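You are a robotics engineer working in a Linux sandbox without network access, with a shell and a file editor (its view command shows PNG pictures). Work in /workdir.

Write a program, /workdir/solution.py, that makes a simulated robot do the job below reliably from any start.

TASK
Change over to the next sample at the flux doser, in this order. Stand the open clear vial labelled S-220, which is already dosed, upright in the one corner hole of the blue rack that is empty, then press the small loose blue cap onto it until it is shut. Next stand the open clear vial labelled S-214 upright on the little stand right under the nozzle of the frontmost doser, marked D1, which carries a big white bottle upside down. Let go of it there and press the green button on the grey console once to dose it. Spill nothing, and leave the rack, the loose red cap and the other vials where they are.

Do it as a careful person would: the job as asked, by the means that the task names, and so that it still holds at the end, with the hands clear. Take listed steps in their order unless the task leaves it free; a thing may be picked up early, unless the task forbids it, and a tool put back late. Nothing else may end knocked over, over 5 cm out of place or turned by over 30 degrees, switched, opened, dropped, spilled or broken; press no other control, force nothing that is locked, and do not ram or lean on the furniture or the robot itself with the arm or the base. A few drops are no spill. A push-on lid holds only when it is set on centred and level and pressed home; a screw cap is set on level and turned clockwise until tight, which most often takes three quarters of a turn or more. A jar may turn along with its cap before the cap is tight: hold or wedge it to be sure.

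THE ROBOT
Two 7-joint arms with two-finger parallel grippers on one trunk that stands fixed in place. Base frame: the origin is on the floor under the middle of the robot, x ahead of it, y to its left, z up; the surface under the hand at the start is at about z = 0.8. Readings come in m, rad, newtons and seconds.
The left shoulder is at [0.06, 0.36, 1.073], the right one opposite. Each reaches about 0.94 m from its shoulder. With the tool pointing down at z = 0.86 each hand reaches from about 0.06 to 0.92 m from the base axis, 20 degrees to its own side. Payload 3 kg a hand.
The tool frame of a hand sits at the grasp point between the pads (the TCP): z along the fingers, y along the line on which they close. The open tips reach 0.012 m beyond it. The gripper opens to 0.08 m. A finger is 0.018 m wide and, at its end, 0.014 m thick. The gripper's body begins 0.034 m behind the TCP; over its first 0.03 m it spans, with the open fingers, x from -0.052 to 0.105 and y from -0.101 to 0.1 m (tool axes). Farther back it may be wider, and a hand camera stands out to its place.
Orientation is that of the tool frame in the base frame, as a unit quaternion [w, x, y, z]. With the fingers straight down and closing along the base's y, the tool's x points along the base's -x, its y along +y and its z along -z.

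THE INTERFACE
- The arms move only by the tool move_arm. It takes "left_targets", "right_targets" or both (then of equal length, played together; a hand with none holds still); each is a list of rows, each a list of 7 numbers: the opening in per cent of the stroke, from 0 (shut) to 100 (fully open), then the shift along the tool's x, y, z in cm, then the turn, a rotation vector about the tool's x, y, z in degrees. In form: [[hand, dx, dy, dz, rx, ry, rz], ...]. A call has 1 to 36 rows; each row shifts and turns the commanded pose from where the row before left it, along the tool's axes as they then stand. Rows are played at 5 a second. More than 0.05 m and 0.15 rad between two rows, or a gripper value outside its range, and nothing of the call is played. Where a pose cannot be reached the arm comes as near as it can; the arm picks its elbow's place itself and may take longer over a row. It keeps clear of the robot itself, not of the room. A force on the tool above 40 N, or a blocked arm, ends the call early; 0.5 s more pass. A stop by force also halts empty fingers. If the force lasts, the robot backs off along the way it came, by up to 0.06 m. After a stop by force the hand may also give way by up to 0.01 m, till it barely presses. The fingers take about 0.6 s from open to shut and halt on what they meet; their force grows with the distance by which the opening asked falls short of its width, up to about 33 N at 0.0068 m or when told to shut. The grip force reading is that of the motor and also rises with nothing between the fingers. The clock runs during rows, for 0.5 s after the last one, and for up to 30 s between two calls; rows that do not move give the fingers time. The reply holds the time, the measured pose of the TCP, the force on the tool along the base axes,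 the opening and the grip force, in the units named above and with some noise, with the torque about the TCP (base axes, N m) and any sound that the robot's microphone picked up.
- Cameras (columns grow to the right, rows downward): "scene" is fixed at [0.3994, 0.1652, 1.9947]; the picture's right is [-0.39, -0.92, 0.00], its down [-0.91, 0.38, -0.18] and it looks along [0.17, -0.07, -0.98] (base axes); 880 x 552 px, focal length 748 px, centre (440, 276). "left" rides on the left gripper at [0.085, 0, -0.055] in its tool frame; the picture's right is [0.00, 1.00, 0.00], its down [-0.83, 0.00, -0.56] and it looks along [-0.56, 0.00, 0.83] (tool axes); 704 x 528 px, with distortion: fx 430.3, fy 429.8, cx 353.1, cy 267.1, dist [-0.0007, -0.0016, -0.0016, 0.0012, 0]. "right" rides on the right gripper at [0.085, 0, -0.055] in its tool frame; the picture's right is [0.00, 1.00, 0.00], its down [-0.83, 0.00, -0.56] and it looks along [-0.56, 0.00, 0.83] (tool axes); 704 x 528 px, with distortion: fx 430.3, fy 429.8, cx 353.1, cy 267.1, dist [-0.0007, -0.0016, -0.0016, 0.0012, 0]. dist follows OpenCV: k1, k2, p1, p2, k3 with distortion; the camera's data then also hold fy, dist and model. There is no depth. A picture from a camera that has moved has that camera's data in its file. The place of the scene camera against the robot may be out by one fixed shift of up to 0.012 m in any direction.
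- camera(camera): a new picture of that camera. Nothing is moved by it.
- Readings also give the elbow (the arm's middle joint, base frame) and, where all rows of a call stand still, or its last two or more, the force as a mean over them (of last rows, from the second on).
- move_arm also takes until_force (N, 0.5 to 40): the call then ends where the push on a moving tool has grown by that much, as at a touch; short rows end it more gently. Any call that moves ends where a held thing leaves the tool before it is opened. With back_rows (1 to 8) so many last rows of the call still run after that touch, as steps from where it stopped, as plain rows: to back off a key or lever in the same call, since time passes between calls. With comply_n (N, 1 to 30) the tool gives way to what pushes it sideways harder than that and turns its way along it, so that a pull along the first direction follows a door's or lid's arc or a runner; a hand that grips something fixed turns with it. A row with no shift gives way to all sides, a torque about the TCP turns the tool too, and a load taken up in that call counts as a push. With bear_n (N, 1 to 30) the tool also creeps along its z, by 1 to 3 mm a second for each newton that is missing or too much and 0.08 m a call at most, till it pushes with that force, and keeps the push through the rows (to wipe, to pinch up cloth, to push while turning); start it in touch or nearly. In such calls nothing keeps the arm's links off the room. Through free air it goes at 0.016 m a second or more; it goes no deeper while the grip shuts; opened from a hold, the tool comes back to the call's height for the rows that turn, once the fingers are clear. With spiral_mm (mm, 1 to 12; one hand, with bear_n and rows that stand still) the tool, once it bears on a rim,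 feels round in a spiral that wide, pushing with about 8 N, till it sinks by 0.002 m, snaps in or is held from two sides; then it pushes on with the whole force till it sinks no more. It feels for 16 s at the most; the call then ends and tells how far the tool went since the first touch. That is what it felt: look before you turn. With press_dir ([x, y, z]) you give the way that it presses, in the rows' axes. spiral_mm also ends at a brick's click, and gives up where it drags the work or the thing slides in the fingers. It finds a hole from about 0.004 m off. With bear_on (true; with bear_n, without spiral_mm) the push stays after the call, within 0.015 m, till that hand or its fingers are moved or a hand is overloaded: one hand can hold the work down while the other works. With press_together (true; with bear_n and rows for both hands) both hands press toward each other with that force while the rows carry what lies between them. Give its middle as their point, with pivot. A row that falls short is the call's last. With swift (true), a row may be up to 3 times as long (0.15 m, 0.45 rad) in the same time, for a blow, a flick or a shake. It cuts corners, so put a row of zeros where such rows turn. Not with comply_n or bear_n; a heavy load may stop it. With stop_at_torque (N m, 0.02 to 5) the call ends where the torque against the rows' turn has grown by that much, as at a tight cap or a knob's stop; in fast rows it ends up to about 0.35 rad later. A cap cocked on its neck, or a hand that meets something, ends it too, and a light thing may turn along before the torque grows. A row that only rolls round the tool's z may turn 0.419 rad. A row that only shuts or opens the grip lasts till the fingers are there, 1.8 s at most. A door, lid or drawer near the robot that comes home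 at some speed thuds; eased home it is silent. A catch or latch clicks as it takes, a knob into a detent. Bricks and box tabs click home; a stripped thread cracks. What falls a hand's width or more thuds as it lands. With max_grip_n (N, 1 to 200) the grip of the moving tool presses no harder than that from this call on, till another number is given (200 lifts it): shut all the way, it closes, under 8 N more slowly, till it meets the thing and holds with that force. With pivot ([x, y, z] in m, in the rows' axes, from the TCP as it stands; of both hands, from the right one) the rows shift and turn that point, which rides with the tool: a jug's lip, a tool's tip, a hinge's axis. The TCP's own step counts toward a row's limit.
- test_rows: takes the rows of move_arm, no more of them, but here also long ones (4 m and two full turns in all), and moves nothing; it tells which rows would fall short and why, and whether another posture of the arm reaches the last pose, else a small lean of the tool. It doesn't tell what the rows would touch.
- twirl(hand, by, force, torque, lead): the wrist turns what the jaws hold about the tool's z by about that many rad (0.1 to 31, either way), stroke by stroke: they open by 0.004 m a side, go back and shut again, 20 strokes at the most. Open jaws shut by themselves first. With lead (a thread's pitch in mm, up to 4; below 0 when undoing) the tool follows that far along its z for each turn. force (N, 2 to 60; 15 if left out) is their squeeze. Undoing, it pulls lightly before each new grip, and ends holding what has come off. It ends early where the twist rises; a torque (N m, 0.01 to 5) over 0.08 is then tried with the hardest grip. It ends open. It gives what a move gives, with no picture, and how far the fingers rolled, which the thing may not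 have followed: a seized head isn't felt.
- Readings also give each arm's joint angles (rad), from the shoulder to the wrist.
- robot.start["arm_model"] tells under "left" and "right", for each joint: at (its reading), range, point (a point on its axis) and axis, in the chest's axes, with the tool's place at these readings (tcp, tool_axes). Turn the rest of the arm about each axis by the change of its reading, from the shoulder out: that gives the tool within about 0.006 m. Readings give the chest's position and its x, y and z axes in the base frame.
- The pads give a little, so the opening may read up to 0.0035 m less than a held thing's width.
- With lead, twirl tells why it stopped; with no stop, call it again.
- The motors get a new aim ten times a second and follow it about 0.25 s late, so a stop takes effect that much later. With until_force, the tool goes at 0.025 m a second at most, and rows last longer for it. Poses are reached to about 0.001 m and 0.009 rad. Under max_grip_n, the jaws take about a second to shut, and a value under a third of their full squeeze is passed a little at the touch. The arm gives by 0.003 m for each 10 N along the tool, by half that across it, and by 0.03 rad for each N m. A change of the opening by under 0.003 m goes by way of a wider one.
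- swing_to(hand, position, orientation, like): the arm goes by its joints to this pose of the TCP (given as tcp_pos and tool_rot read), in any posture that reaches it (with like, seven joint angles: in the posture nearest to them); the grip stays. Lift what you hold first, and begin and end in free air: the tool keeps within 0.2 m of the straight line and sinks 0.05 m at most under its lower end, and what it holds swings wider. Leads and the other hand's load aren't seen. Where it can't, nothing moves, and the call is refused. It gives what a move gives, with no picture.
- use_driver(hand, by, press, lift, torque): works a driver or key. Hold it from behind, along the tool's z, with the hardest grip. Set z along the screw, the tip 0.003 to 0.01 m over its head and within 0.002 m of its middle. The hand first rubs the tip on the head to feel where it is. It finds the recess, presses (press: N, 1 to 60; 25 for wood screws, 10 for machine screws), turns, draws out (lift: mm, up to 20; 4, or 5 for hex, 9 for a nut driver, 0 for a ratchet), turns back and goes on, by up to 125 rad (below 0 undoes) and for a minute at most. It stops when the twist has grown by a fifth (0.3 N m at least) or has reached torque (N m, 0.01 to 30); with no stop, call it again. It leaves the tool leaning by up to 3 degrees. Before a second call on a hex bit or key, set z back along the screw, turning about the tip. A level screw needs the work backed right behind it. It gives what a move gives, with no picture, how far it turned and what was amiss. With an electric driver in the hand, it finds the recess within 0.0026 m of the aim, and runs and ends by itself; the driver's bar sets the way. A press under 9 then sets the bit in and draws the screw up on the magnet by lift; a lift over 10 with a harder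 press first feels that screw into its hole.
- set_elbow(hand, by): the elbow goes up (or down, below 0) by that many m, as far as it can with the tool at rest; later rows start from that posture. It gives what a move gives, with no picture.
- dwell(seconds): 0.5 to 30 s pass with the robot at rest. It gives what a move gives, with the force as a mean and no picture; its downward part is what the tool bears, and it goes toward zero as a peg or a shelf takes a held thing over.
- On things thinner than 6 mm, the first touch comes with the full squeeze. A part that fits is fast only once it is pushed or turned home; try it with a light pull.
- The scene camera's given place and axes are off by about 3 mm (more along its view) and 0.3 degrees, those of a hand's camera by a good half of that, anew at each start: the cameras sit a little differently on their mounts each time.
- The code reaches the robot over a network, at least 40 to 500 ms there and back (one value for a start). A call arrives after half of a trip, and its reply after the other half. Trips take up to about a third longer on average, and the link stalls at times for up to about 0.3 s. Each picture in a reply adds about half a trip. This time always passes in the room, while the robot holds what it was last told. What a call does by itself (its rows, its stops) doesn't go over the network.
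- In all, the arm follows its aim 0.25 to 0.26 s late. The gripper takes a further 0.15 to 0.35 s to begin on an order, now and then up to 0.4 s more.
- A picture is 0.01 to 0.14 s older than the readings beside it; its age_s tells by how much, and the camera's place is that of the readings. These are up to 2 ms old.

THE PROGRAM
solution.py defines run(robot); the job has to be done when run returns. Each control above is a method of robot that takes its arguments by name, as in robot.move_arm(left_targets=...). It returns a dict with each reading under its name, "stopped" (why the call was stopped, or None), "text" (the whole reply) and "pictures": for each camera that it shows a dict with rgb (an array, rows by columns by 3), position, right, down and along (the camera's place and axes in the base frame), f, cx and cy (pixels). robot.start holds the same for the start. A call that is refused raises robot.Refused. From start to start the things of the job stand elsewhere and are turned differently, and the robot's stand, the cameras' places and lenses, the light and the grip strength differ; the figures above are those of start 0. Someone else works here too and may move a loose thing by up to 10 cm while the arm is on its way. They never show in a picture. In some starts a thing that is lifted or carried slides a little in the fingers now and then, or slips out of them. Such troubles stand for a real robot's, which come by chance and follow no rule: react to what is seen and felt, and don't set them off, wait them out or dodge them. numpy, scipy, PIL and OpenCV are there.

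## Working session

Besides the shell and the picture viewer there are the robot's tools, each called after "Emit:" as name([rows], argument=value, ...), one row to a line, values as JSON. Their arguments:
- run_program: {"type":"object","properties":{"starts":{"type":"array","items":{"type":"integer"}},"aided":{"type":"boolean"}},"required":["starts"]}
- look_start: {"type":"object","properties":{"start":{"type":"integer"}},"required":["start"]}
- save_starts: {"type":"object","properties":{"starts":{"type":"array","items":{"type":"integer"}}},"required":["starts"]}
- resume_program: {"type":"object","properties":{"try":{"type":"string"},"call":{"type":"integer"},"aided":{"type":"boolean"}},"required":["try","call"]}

Start 0 reads:
time_s: 0.0
left_tcp_pos: [0.4726, 0.2233, 1.2424]
left_tool_rot: [0.0, 0.0, 1.0, 0.0]
left_contact_force: [-0.3, 0.0, -0.4]
left_ft_torque: [0.02, 0.04, 0.0]
left_grip_width: 0.08
left_grasp_force: 0.0
left_joint angles: [0.157, -0.391, 0.131, 2.035, 0.049, 1.494, 0.274]
left_elbow: [0.015, 0.3595, 1.3953]
right_tcp_pos: [0.589, -0.208, 1.2727]
right_tool_rot: [0.0, 0.0, 1.0, 0.0]
right_contact_force: [0.4, 0.4, -0.1]
right_ft_torque: [-0.01, 0.02, 0.02]
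right_grip_width: 0.0802
right_grasp_force: 0.0
right_joint angles: [0.188, -0.009, 0.091, 1.559, 0.0, 1.59, 0.279]
right_elbow: [0.1367, -0.3372, 1.3895]
chest position: [-0.0001, 0.0001, 1.0729]
chest axes: [[1.0, -0.0002, 0.0], [0.0002, 1.0, 0.0], [0.0, 0.0, 1.0]]
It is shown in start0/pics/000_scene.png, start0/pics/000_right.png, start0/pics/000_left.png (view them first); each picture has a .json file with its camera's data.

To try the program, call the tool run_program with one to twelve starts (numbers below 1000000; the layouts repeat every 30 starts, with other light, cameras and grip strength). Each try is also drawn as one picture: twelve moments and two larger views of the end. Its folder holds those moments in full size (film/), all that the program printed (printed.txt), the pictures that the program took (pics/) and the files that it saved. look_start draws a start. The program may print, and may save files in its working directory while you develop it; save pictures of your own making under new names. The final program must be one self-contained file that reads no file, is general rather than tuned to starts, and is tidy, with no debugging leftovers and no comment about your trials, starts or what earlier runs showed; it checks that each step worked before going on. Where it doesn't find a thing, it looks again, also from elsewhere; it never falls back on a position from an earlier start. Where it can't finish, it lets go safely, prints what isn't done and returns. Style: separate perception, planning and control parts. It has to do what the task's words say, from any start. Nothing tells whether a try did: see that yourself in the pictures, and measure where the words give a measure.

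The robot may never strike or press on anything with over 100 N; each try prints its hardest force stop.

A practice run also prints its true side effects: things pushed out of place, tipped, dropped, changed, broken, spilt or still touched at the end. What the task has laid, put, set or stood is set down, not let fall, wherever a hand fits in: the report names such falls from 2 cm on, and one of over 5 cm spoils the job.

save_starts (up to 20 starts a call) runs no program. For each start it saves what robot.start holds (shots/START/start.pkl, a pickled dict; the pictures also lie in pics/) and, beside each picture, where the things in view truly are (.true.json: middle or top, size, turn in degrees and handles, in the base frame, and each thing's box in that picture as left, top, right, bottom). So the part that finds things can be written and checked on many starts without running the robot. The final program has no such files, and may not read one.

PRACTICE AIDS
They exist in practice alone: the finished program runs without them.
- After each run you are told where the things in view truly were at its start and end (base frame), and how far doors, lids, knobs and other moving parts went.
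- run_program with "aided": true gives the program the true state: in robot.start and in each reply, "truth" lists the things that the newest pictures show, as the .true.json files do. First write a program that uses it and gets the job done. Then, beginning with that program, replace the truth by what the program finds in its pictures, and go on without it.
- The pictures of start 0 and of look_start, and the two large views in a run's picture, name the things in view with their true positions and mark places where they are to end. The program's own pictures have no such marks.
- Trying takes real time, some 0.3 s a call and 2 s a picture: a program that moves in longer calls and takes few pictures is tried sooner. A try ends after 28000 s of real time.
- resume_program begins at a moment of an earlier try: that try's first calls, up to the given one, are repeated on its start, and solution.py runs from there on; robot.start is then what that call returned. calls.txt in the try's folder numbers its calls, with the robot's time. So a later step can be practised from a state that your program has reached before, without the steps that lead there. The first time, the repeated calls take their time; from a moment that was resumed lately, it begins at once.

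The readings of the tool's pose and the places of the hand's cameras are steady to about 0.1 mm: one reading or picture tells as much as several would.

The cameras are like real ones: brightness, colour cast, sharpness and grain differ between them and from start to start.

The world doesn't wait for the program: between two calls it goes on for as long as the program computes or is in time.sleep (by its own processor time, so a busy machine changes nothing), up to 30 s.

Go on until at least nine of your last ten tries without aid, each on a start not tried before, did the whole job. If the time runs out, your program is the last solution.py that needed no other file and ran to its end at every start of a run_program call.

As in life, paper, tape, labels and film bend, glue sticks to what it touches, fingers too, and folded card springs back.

```bash
cd /workdir; ls -laR . | head -50; for f in start0/pics/*.json; do echo $f; cat $f; echo; done; nproc; free -g; python3 -c "import cv2, scipy, numpy; print(cv2.__version__, scipy.__version__, numpy.__version__)"; pip list 2>/dev/null
```

```text
.:
total 16
drwxr-xr-x  4 agent agent 4096 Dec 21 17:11 .
drwxr-xr-x 22 root  root  4096 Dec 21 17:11 ..
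drwxr-xr-x  2 agent agent 4096 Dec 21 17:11 pics
drwxr-xr-x  3 agent agent 4096 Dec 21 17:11 start0

./pics:
total 8
drwxr-xr-x 2 agent agent 4096 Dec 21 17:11 .
drwxr-xr-x 4 agent agent 4096 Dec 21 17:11 ..

./start0:
total 12
drwxr-xr-x 3 agent agent 4096 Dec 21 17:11 .
drwxr-xr-x 4 agent agent 4096 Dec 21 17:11 ..
drwxr-xr-x 2 agent agent 4096 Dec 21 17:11 pics

./start0/pics:
total 1572
drwxr-xr-x 2 agent agent   4096 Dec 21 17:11 .
drwxr-xr-x 3 agent agent   4096 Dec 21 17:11 ..
-rw-r--r-- 1 agent agent    276 Jan  1  1970 000_left.json
-rw-r--r-- 1 agent agent 442030 Jan  1  1970 000_left.png
-rw-r--r-- 1 agent agent    276 Jan  1  1970 000_right.json
-rw-r--r-- 1 agent agent 460461 Jan  1  1970 000_right.png
-rw-r--r-- 1 agent agent    198 Jan  1  1970 000_scene.json
-rw-r--r-- 1 agent agent 682102 Jan  1  1970 000_scene.png
start0/pics/000_left.json
{"position": [0.3871, 0.2227, 1.2979], "right": [-0.0002, 1.0, 0.0009], "down": [0.8276, -0.0003, 0.5612], "along": [0.5612, 0.0008, -0.8276], "f": 430.3, "cx": 353.1, "cy": 267.1, "fy": 429.8, "dist": [-0.0007, -0.0016, -0.0016, 0.0012, 0], "model": "radial", "age_s": 0.031}
start0/pics/000_right.json
{"position": [0.5028, -0.2075, 1.3279], "right": [-0.0007, 1.0, 0.001], "down": [0.8275, -0.0001, 0.5614], "along": [0.5614, 0.0012, -0.8275], "f": 430.3, "cx": 353.1, "cy": 267.1, "fy": 429.8, "dist": [-0.0007, -0.0016, -0.0016, 0.0012, 0], "model": "radial", "age_s": 0.035}
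start0/pics/000_scene.json
{"position": [0.3994, 0.1652, 1.9947], "right": [-0.3894, -0.9211, 0.0], "down": [-0.9058, 0.383, -0.1811], "along": [0.1668, -0.0705, -0.9835], "f": 747.9, "cx": 440.0, "cy": 276.0, "age_s": 0.044}
2
               total        used        free      shared  buff/cache   available
Mem:               3           0           3           0           0           3
Swap:              0           0           0
4.12.0 1.16.1 2.3.5
```

View /workdir/start0/pics/000_scene.png

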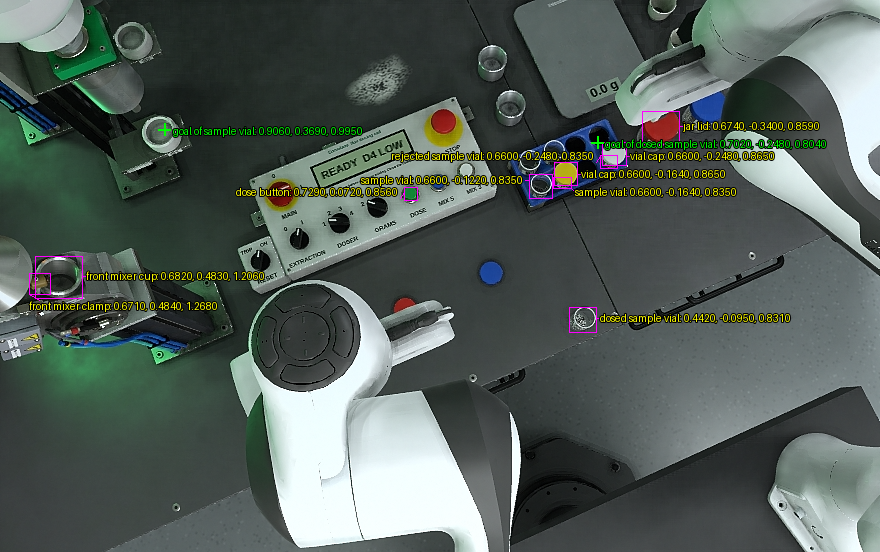

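View /workdir/start0/pics/000_right.png

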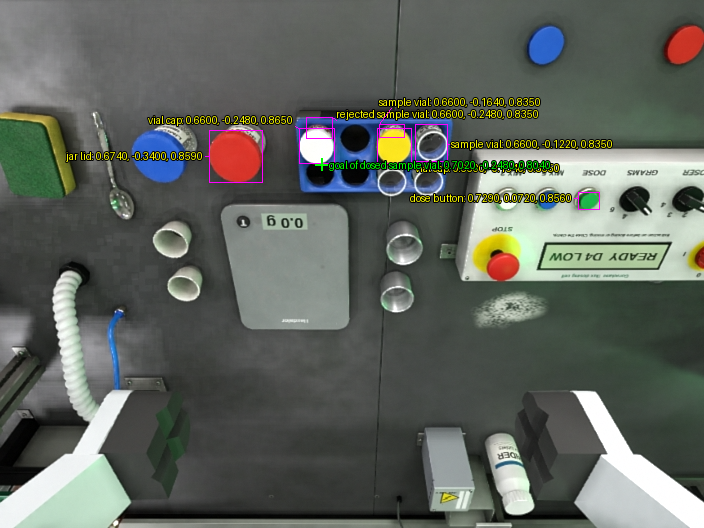

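View /workdir/start0/pics/000_left.png

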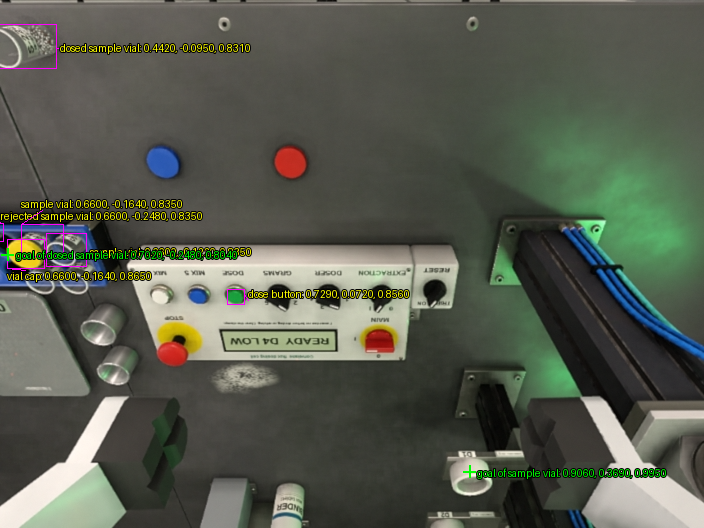

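Emit:
save_starts(starts=[0,1,2,3,4,5,6,7,8,9,10,11,12,13,14,15,16,17,18,19])

```text
shots/0: start.pkl, pics/000_scene.true.json, pics/000_right.true.json, pics/000_left.true.json
shots/1: start.pkl, pics/000_scene.true.json, pics/000_right.true.json, pics/000_left.true.json
shots/2: start.pkl, pics/000_scene.true.json, pics/000_right.true.json, pics/000_left.true.json
shots/3: start.pkl, pics/000_scene.true.json, pics/000_right.true.json, pics/000_left.true.json
shots/4: start.pkl, pics/000_scene.true.json, pics/000_right.true.json, pics/000_left.true.json
shots/5: start.pkl, pics/000_scene.true.json, pics/000_right.true.json, pics/000_left.true.json
shots/6: start.pkl, pics/000_scene.true.json, pics/000_right.true.json, pics/000_left.true.json
shots/7: start.pkl, pics/000_scene.true.json, pics/000_right.true.json, pics/000_left.true.json
shots/8: start.pkl, pics/000_scene.true.json, pics/000_right.true.json, pics/000_left.true.json
shots/9: start.pkl, pics/000_scene.true.json, pics/000_right.true.json, pics/000_left.true.json
shots/10: start.pkl, pics/000_scene.true.json, pics/000_right.true.json, pics/000_left.true.json
shots/11: start.pkl, pics/000_scene.true.json, pics/000_right.true.json, pics/000_left.true.json
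shots/12: start.pkl, pics/000_scene.true.json, pics/000_right.true.json, pics/000_left.true.json
shots/13: start.pkl, pics/000_scene.true.json, pics/000_right.true.json, pics/000_left.true.json
shots/14: start.pkl, pics/000_scene.true.json, pics/000_right.true.json, pics/000_left.true.json
shots/15: start.pkl, pics/000_scene.true.json, pics/000_right.true.json, pics/000_left.true.json
shots/16: start.pkl, pics/000_scene.true.json, pics/000_right.true.json, pics/000_left.true.json
shots/17: start.pkl, pics/000_scene.true.json, pics/000_right.true.json, pics/000_left.true.json
shots/18: start.pkl, pics/000_scene.true.json, pics/000_right.true.json, pics/000_left.true.json
shots/19: start.pkl, pics/000_scene.true.json, pics/000_right.true.json, pics/000_left.true.json
```

Emit:
look_start(start=1)

```text
time_s: 0.0
left_tcp_pos: [0.5239, 0.2248, 1.2312]
left_tool_rot: [0.0, 0.0, 1.0, 0.0]
left_contact_force: [0.3, -1.0, -0.5]
left_ft_torque: [0.0, 0.01, -0.02]
left_grip_width: 0.08
left_grasp_force: 0.0
left_joint angles: [0.126, -0.244, 0.138, 1.925, 0.033, 1.459, 0.257]
left_elbow: [0.0641, 0.3482, 1.4014]
right_tcp_pos: [0.4899, -0.3032, 1.2486]
right_tool_rot: [0.0, 0.0, 1.0, 0.0]
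right_contact_force: [-0.5, 0.7, -0.2]
right_ft_torque: [0.02, 0.0, -0.01]
right_grip_width: 0.0798
right_grasp_force: 0.0
right_joint angles: [0.061, -0.387, 0.056, 2.019, 0.021, 1.51, 0.112]
right_elbow: [0.0192, -0.3573, 1.3981]
chest position: [-0.0, 0.0001, 1.0732]
chest axes: [[1.0, 0.0, 0.0], [0.0, 1.0, 0.0], [0.0, 0.0, 1.0]]
pictures: runs/002_start1/pics/000_scene.png, runs/002_start1/pics/000_right.png, runs/002_start1/pics/000_left.png
```

Emit:
save_starts(starts=[20,21,22,23,24,25,26,27,28,29])

```text
shots/20: start.pkl, pics/000_scene.true.json, pics/000_right.true.json, pics/000_left.true.json
shots/21: start.pkl, pics/000_scene.true.json, pics/000_right.true.json, pics/000_left.true.json
shots/22: start.pkl, pics/000_scene.true.json, pics/000_right.true.json, pics/000_left.true.json
shots/23: start.pkl, pics/000_scene.true.json, pics/000_right.true.json, pics/000_left.true.json
shots/24: start.pkl, pics/000_scene.true.json, pics/000_right.true.json, pics/000_left.true.json
shots/25: start.pkl, pics/000_scene.true.json, pics/000_right.true.json, pics/000_left.true.json
shots/26: start.pkl, pics/000_scene.true.json, pics/000_right.true.json, pics/000_left.true.json
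shots/27: start.pkl, pics/000_scene.true.json, pics/000_right.true.json, pics/000_left.true.json
shots/28: start.pkl, pics/000_scene.true.json, pics/000_right.true.json, pics/000_left.true.json
shots/29: start.pkl, pics/000_scene.true.json, pics/000_right.true.json, pics/000_left.true.json
```

```bash
cd /workdir; ls shots/0 shots/0/pics; for c in scene left right; do cat shots/0/pics/000_$c.true.json; echo; done; python3 -c "
import pickle
d=pickle.load(open('shots/0/start.pkl','rb'))
for k,v in d.items():
    if k=='pictures':
        for c,p in v.items(): print(c,{kk:(vv if kk!='rgb' else vv.shape) for kk,vv in p.items()})
    else: print(k,v)
"
```

```text
shots/0:
pics
start.pkl

shots/0/pics:
000_left.json
000_left.png
000_left.true.json
000_right.json
000_right.png
000_right.true.json
000_scene.json
000_scene.png
000_scene.true.json
{"time_s": 0.0, "things": [{"name": "dosed sample vial", "centre": [0.442, -0.095, 0.831], "size": [0.032, 0.031, 0.062], "yaw": -150.0, "tilt": 0, "foot_top_z": [0.8, 0.862], "box": [569, 307, 596, 332]}, {"name": "corner blue rack well", "top": [0.702, -0.248, 0.804], "size": [0.035, 0.035], "yaw": -90.0}, {"name": "sample vial", "centre": [0.66, -0.122, 0.835], "size": [0.032, 0.031, 0.062], "yaw": -90.0, "tilt": 0, "foot_top_z": [0.804, 0.866], "box": [529, 174, 552, 198]}, {"name": "first doser stand", "top": [0.906, 0.369, 0.995], "size": [0.035, 0.035], "yaw": -90.0}, {"name": "dose button", "centre": [0.729, 0.072, 0.856], "handles": [[0.729, 0.072, 0.861]], "moves": "slides", "axis": [0.0, 0.0, -1.0], "now": -0.0, "shut_open": [0.0, 0.004], "box": [404, 187, 417, 200]}, {"name": "front mixer clamp", "centre": [0.671, 0.484, 1.268], "handles": [[0.671, 0.496, 1.276]], "moves": "turns", "axis": [0.0, 0.44, -0.9], "pivot": [0.671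, 0.493, 1.236], "now": 0.0, "shut_open": [0.0, 155.0], "box": [29, 273, 50, 294]}, {"name": "front mixer cup", "centre": [0.682, 0.483, 1.206], "moves": "turns", "axis": [0.0, -0.44, 0.9], "pivot": [0.682, 0.473, 1.226], "now": 0.0, "shut_open": [0.0, 360.0], "box": [35, 256, 82, 298]}, {"name": "vial cap", "centre": [0.66, -0.248, 0.865], "size": [0.037, 0.036, 0.008], "yaw": -90.0, "tilt": 0, "foot_top_z": [0.861, 0.869], "box": [602, 142, 626, 165]}, {"name": "vial cap", "centre": [0.66, -0.164, 0.865], "size": [0.037, 0.036, 0.008], "yaw": -90.0, "tilt": 0, "foot_top_z": [0.861, 0.869], "box": [554, 162, 577, 185]}, {"name": "jar lid", "centre": [0.674, -0.34, 0.859], "size": [0.056, 0.056, 0.013], "yaw": -90.0, "tilt": 0, "foot_top_z": [0.852, 0.865], "box": [642, 111, 679, 144]}, {"name": "rejected sample vial", "centre": [0.66, -0.248, 0.835], "size": [0.032, 0.031, 0.062], "yaw": -90.0, "tilt": 0, "foot_top_z": [0.804, 0.866], "box": [600, 155, 617, 168]}, {"name": "sample vial", "centre": [0.66, -0.164, 0.835], "size": [0.032, 0.031, 0.062], "yaw": -90.0, "tilt": 0, "foot_top_z": [0.804, 0.866], "box": [553, 177, 571, 188]}]}
{"time_s": 0.0, "things": [{"name": "dosed sample vial", "centre": [0.442, -0.095, 0.831], "size": [0.032, 0.031, 0.062], "yaw": -150.0, "tilt": 0, "foot_top_z": [0.8, 0.862], "box": [-5, 24, 56, 68]}, {"name": "corner blue rack well", "top": [0.702, -0.248, 0.804], "size": [0.035, 0.035], "yaw": -90.0}, {"name": "sample vial", "centre": [0.66, -0.122, 0.835], "size": [0.032, 0.031, 0.062], "yaw": -90.0, "tilt": 0, "foot_top_z": [0.804, 0.866], "box": [46, 233, 86, 266]}, {"name": "first doser stand", "top": [0.906, 0.369, 0.995], "size": [0.035, 0.035], "yaw": -90.0}, {"name": "dose button", "centre": [0.729, 0.072, 0.856], "handles": [[0.729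, 0.072, 0.861]], "moves": "slides", "axis": [0.0, 0.0, -1.0], "now": -0.0, "shut_open": [0.0, 0.004], "box": [227, 289, 244, 304]}, {"name": "front mixer clamp", "centre": [0.671, 0.484, 1.268], "handles": [[0.671, 0.496, 1.276]], "moves": "turns", "axis": [0.0, 0.44, -0.9], "pivot": [0.671, 0.493, 1.236], "now": 0.0, "shut_open": [0.0, 155.0]}, {"name": "front mixer cup", "centre": [0.682, 0.483, 1.206], "moves": "turns", "axis": [0.0, -0.44, 0.9], "pivot": [0.682, 0.473, 1.226], "now": 0.0, "shut_open": [0.0, 360.0]}, {"name": "vial cap", "centre": [0.66, -0.248, 0.865], "size": [0.037, 0.036, 0.008], "yaw": -90.0, "tilt": 0, "foot_top_z": [0.861, 0.869]}, {"name": "vial cap", "centre": [0.66, -0.164, 0.865], "size": [0.037, 0.036, 0.008], "yaw": -90.0, "tilt": 0, "foot_top_z": [0.861, 0.869], "box": [7, 239, 44, 268]}, {"name": "jar lid", "centre": [0.674, -0.34, 0.859], "size": [0.056, 0.056, 0.013], "yaw": -90.0, "tilt": 0, "foot_top_z": [0.852, 0.865]}, {"name": "rejected sample vial", "centre": [0.66, -0.248, 0.835], "size": [0.032, 0.031, 0.062], "yaw": -90.0, "tilt": 0, "foot_top_z": [0.804, 0.866], "box": [-5, 223, 3, 241]}, {"name": "sample vial", "centre": [0.66, -0.164, 0.835], "size": [0.032, 0.031, 0.062], "yaw": -90.0, "tilt": 0, "foot_top_z": [0.804, 0.866], "box": [21, 224, 63, 256]}]}
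{"time_s": 0.0, "things": [{"name": "dosed sample vial", "centre": [0.442, -0.095, 0.831], "size": [0.032, 0.031, 0.062], "yaw": -150.0, "tilt": 0, "foot_top_z": [0.8, 0.862]}, {"name": "corner blue rack well", "top": [0.702, -0.248, 0.804], "size": [0.035, 0.035], "yaw": -90.0}, {"name": "sample vial", "centre": [0.66, -0.122, 0.835], "size": [0.032, 0.031, 0.062], "yaw": -90.0, "tilt": 0, "foot_top_z": [0.804, 0.866], "box": [415, 124, 447, 161]}, {"name": "first doser stand", "top": [0.906, 0.369, 0.995], "size": [0.035, 0.035], "yaw": -90.0}, {"name": "dose button", "centre": [0.729, 0.072, 0.856], "handles": [[0.729, 0.072, 0.861]], "moves": "slides", "axis": [0.0, 0.0, -1.0], "now": -0.0, "shut_open": [0.0, 0.004], "box": [578, 192, 599, 209]}, {"name": "front mixer clamp", "centre": [0.671, 0.484, 1.268], "handles": [[0.671, 0.496, 1.276]], "moves": "turns", "axis": [0.0, 0.44, -0.9], "pivot": [0.671, 0.493, 1.236], "now": 0.0, "shut_open": [0.0, 155.0]}, {"name": "front mixer cup", "centre": [0.682, 0.483, 1.206], "moves": "turns", "axis": [0.0, -0.44, 0.9], "pivot": [0.682, 0.473, 1.226], "now": 0.0, "shut_open": [0.0, 360.0]}, {"name": "vial cap", "centre": [0.66, -0.248, 0.865], "size": [0.037, 0.036, 0.008], "yaw": -90.0, "tilt": 0, "foot_top_z": [0.861, 0.869], "box": [299, 128, 334, 163]}, {"name": "vial cap", "centre": [0.66, -0.164, 0.865], "size": [0.037, 0.036, 0.008], "yaw": -90.0, "tilt": 0, "foot_top_z": [0.861, 0.869], "box": [377, 128, 411, 163]}, {"name": "jar lid", "centre": [0.674, -0.34, 0.859], "size": [0.056, 0.056, 0.013], "yaw": -90.0, "tilt": 0, "foot_top_z": [0.852, 0.865], "box": [209, 130, 262, 182]}, {"name": "rejected sample vial", "centre": [0.66, -0.248, 0.835], "size": [0.032, 0.031, 0.062], "yaw": -90.0, "tilt": 0, "foot_top_z": [0.804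, 0.866], "box": [306, 117, 332, 138]}, {"name": "sample vial", "centre": [0.66, -0.164, 0.835], "size": [0.032, 0.031, 0.062], "yaw": -90.0, "tilt": 0, "foot_top_z": [0.804, 0.866], "box": [379, 124, 404, 137]}]}
stopped None
text time_s: 0.0
left_tcp_pos: [0.4726, 0.2233, 1.2424]
left_tool_rot: [0.0, 0.0, 1.0, 0.0]
left_contact_force: [-0.3, 0.0, -0.4]
left_ft_torque: [0.02, 0.04, 0.0]
left_grip_width: 0.08
left_grasp_force: 0.0
left_joint angles: [0.157, -0.391, 0.131, 2.035, 0.049, 1.494, 0.274]
left_elbow: [0.015, 0.3595, 1.3953]
right_tcp_pos: [0.589, -0.208, 1.2727]
right_tool_rot: [0.0, 0.0, 1.0, 0.0]
right_contact_force: [0.4, 0.4, -0.1]
right_ft_torque: [-0.01, 0.02, 0.02]
right_grip_width: 0.0802
right_grasp_force: 0.0
right_joint angles: [0.188, -0.009, 0.091, 1.559, 0.0, 1.59, 0.279]
right_elbow: [0.1367, -0.3372, 1.3895]
chest position: [-0.0001, 0.0001, 1.0729]
chest axes: [[1.0, -0.0002, 0.0], [0.0002, 1.0, 0.0], [0.0, 0.0, 1.0]]
time_s 0.0
left_tcp_pos [0.4726, 0.2233, 1.2424]
left_tool_rot [0.0, 0.0, 1.0, 0.0]
left_contact_force [-0.3, 0.0, -0.4]
left_ft_torque [0.02, 0.04, 0.0]
left_grip_width 0.08
left_grasp_force 0.0
left_joint angles [0.157, -0.391, 0.131, 2.035, 0.049, 1.494, 0.274]
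left_elbow [0.015, 0.3595, 1.3953]
right_tcp_pos [0.589, -0.208, 1.2727]
right_tool_rot [0.0, 0.0, 1.0, 0.0]
right_contact_force [0.4, 0.4, -0.1]
right_ft_torque [-0.01, 0.02, 0.02]
right_grip_width 0.0802
right_grasp_force 0.0
right_joint angles [0.188, -0.009, 0.091, 1.559, 0.0, 1.59, 0.279]
right_elbow [0.1367, -0.3372, 1.3895]
chest position [-0.0001, 0.0001, 1.0729]
chest axes [[1.0, -0.0002, 0.0], [0.0002, 1.0, 0.0], [0.0, 0.0, 1.0]]
scene {'position': array([0.3994, 0.1652, 1.9947]), 'right': array([-0.3894, -0.9211,  0.    ]), 'down': array([-0.9058,  0.383 , -0.1811]), 'along': array([ 0.1668, -0.0705, -0.9835]), 'f': 747.9, 'cx': 440.0, 'cy': 276.0, 'age_s': 0.044, 'rgb': (552, 880, 3)}
right {'position': array([ 0.5028, -0.2075,  1.3279]), 'right': array([-7.e-04,  1.e+00,  1.e-03]), 'down': array([ 8.275e-01, -1.000e-04,  5.614e-01]), 'along': array([ 0.5614,  0.0012, -0.8275]), 'f': 430.3, 'cx': 353.1, 'cy': 267.1, 'fy': 429.8, 'dist': array([-0.0007, -0.0016, -0.0016,  0.0012,  0.    ]), 'model': 'radial', 'age_s': 0.035, 'rgb': (528, 704, 3)}
left {'position': array([0.3871, 0.2227, 1.2979]), 'right': array([-2.e-04,  1.e+00,  9.e-04]), 'down': array([ 8.276e-01, -3.000e-04,  5.612e-01]), 'along': array([ 5.612e-01,  8.000e-04, -8.276e-01]), 'f': 430.3, 'cx': 353.1, 'cy': 267.1, 'fy': 429.8, 'dist': array([-0.0007, -0.0016, -0.0016,  0.0012,  0.    ]), 'model': 'radial', 'age_s': 0.031, 'rgb': (528, 704, 3)}
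arm_model {'left': {'at': [0.15708, -0.39043, 0.1302, 2.03436, 0.04957, 1.49487, 0.27367], 'range': [[-2.86234, 2.86234], [-1.72788, 1.72788], [-2.86234, 2.86234], [0.10472, 3.03687], [-2.86234, 2.86234], [-0.57596, 3.12414], [-3.64774, 2.07694]], 'point': [[0.06, 0.36, 0.0], [0.06, 0.36, 0.0], [-0.0588, 0.3788, 0.2922], [0.0143, 0.3564, 0.3234], [0.3878, 0.2472, 0.3764], [0.3878, 0.2472, 0.3764], [0.4725, 0.2234, 0.2694]], 'axis': [[0.0, 0.0, -1.0], [0.1565, 0.9877, 0.0], [0.3759, -0.0596, -0.9248], [0.2738, 0.9605, 0.0494], [-0.9599, 0.2697, 0.0759], [0.2705, 0.9627, 0.0], [0.0, 0.0, 1.0]], 'slides': [False, False, False, False, False, False, False], 'tcp': [0.4725, 0.2234, 0.1694], 'tool_axes': [[-1.0, 0.0003, 0.0], [0.0003, 1.0, 0.0], [0.0, 0.0, -1.0]]}, 'right': {'at': [0.1885, -0.00803, 0.09111, 1.55945, 0.0007, 1.59017, 0.27978], 'range': [[-2.86234, 2.86234], [-1.72788, 1.72788], [-2.86234, 2.86234], [0.10472, 3.03687], [-2.86234, 2.86234], [-0.57596, 3.12414], [-3.64774, 2.07694]], 'point': [[0.06, -0.36, 0.0], [0.06, -0.36, 0.0], [0.0575, -0.3605, 0.316], [0.1368, -0.3377, 0.3167], [0.5042, -0.2321, 0.4066], [0.5042, -0.2321, 0.4066], [0.5888, -0.2078, 0.2996]], 'axis': [[0.0, 0.0, 1.0], [-0.1874, 0.9823, 0.0], [-0.008, -0.0015, 1.0], [-0.2761, 0.9611, -0.0007], [0.961, 0.276, 0.0194], [-0.2761, 0.9611, 0.0], [0.0, 0.0, -1.0]], 'slides': [False, False, False, False, False, False, False], 'tcp': [0.5888, -0.2078, 0.1996], 'tool_axes': [[-1.0, 0.0001, 0.0], [0.0001, 1.0, 0.0], [0.0, 0.0, -1.0]]}}
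```

View /workdir/runs/002_start1/pics/000_scene.png

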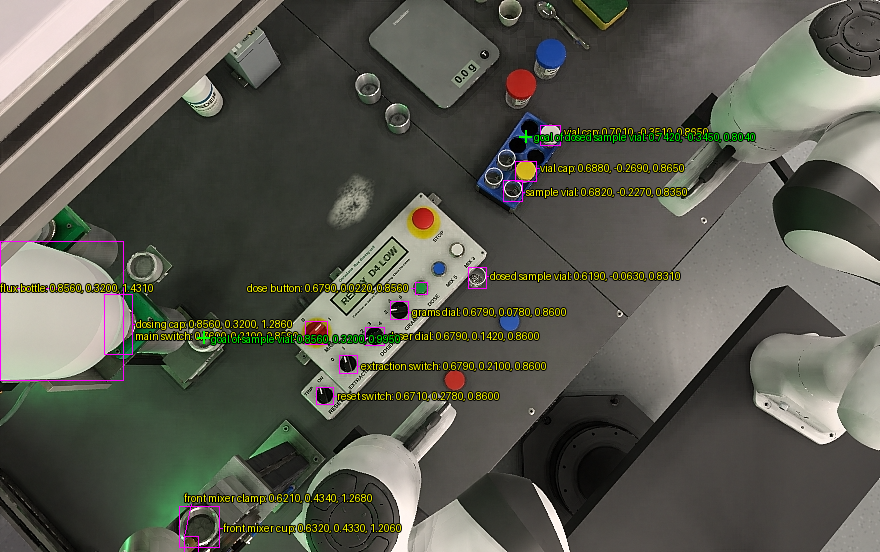

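```bash
cd /workdir; cat > tab.py <<'E'
import json,pickle,numpy as np
for s in range(30):
    T={}
    for c in ['scene','left','right']:
        for t in json.load(open(f'shots/{s}/pics/000_{c}.true.json'))['things']:
            p=tuple(t.get('centre') or t.get('top'))
            T[(t['name'],p)]=t
    d=pickle.load(open(f'shots/{s}/start.pkl','rb'))
    print('---',s,'L',d['left_tcp_pos'],'R',d['right_tcp_pos'],'cam',d['scene']['position'],d['scene']['f'],d['left']['f'],d['left']['rgb'].shape, d['chest position'])
    for (n,p),t in sorted(T.items()):
        if n in('dosed sample vial','corner blue rack well','sample vial','first doser stand','dose button','rejected sample vial') or 'cap' in n and n not in('vial cap','dosing cap'):
            print('   ',n,p,t.get('yaw'),end=';')
    print()
names=set()
for s in range(30):
    for c in ['scene','left','right']:
        for t in json.load(open(f'shots/{s}/pics/000_{c}.true.json'))['things']:
            if t['name'] not in names:
                names.add(t['name']); print(s,t)
E
python3 tab.py
python3 -c "
from PIL import Image
for k in range(0,30,6):
    W=Image.new('RGB',(880*2,552*3))
    for i in range(6):
        W.paste(Image.open(f'shots/{k+i}/pics/000_scene.png'),((i%2)*880,(i//2)*552))
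    W.save(f'pics/m{k}.png')
"
```

```text
Traceback (most recent call last):
  File "/workdir/tab.py", line 9, in <module>
    print('---',s,'L',d['left_tcp_pos'],'R',d['right_tcp_pos'],'cam',d['scene']['position'],d['scene']['f'],d['left']['f'],d['left']['rgb'].shape, d['chest position'])
                                                                     ~^^^^^^^^^
KeyError: 'scene'
```

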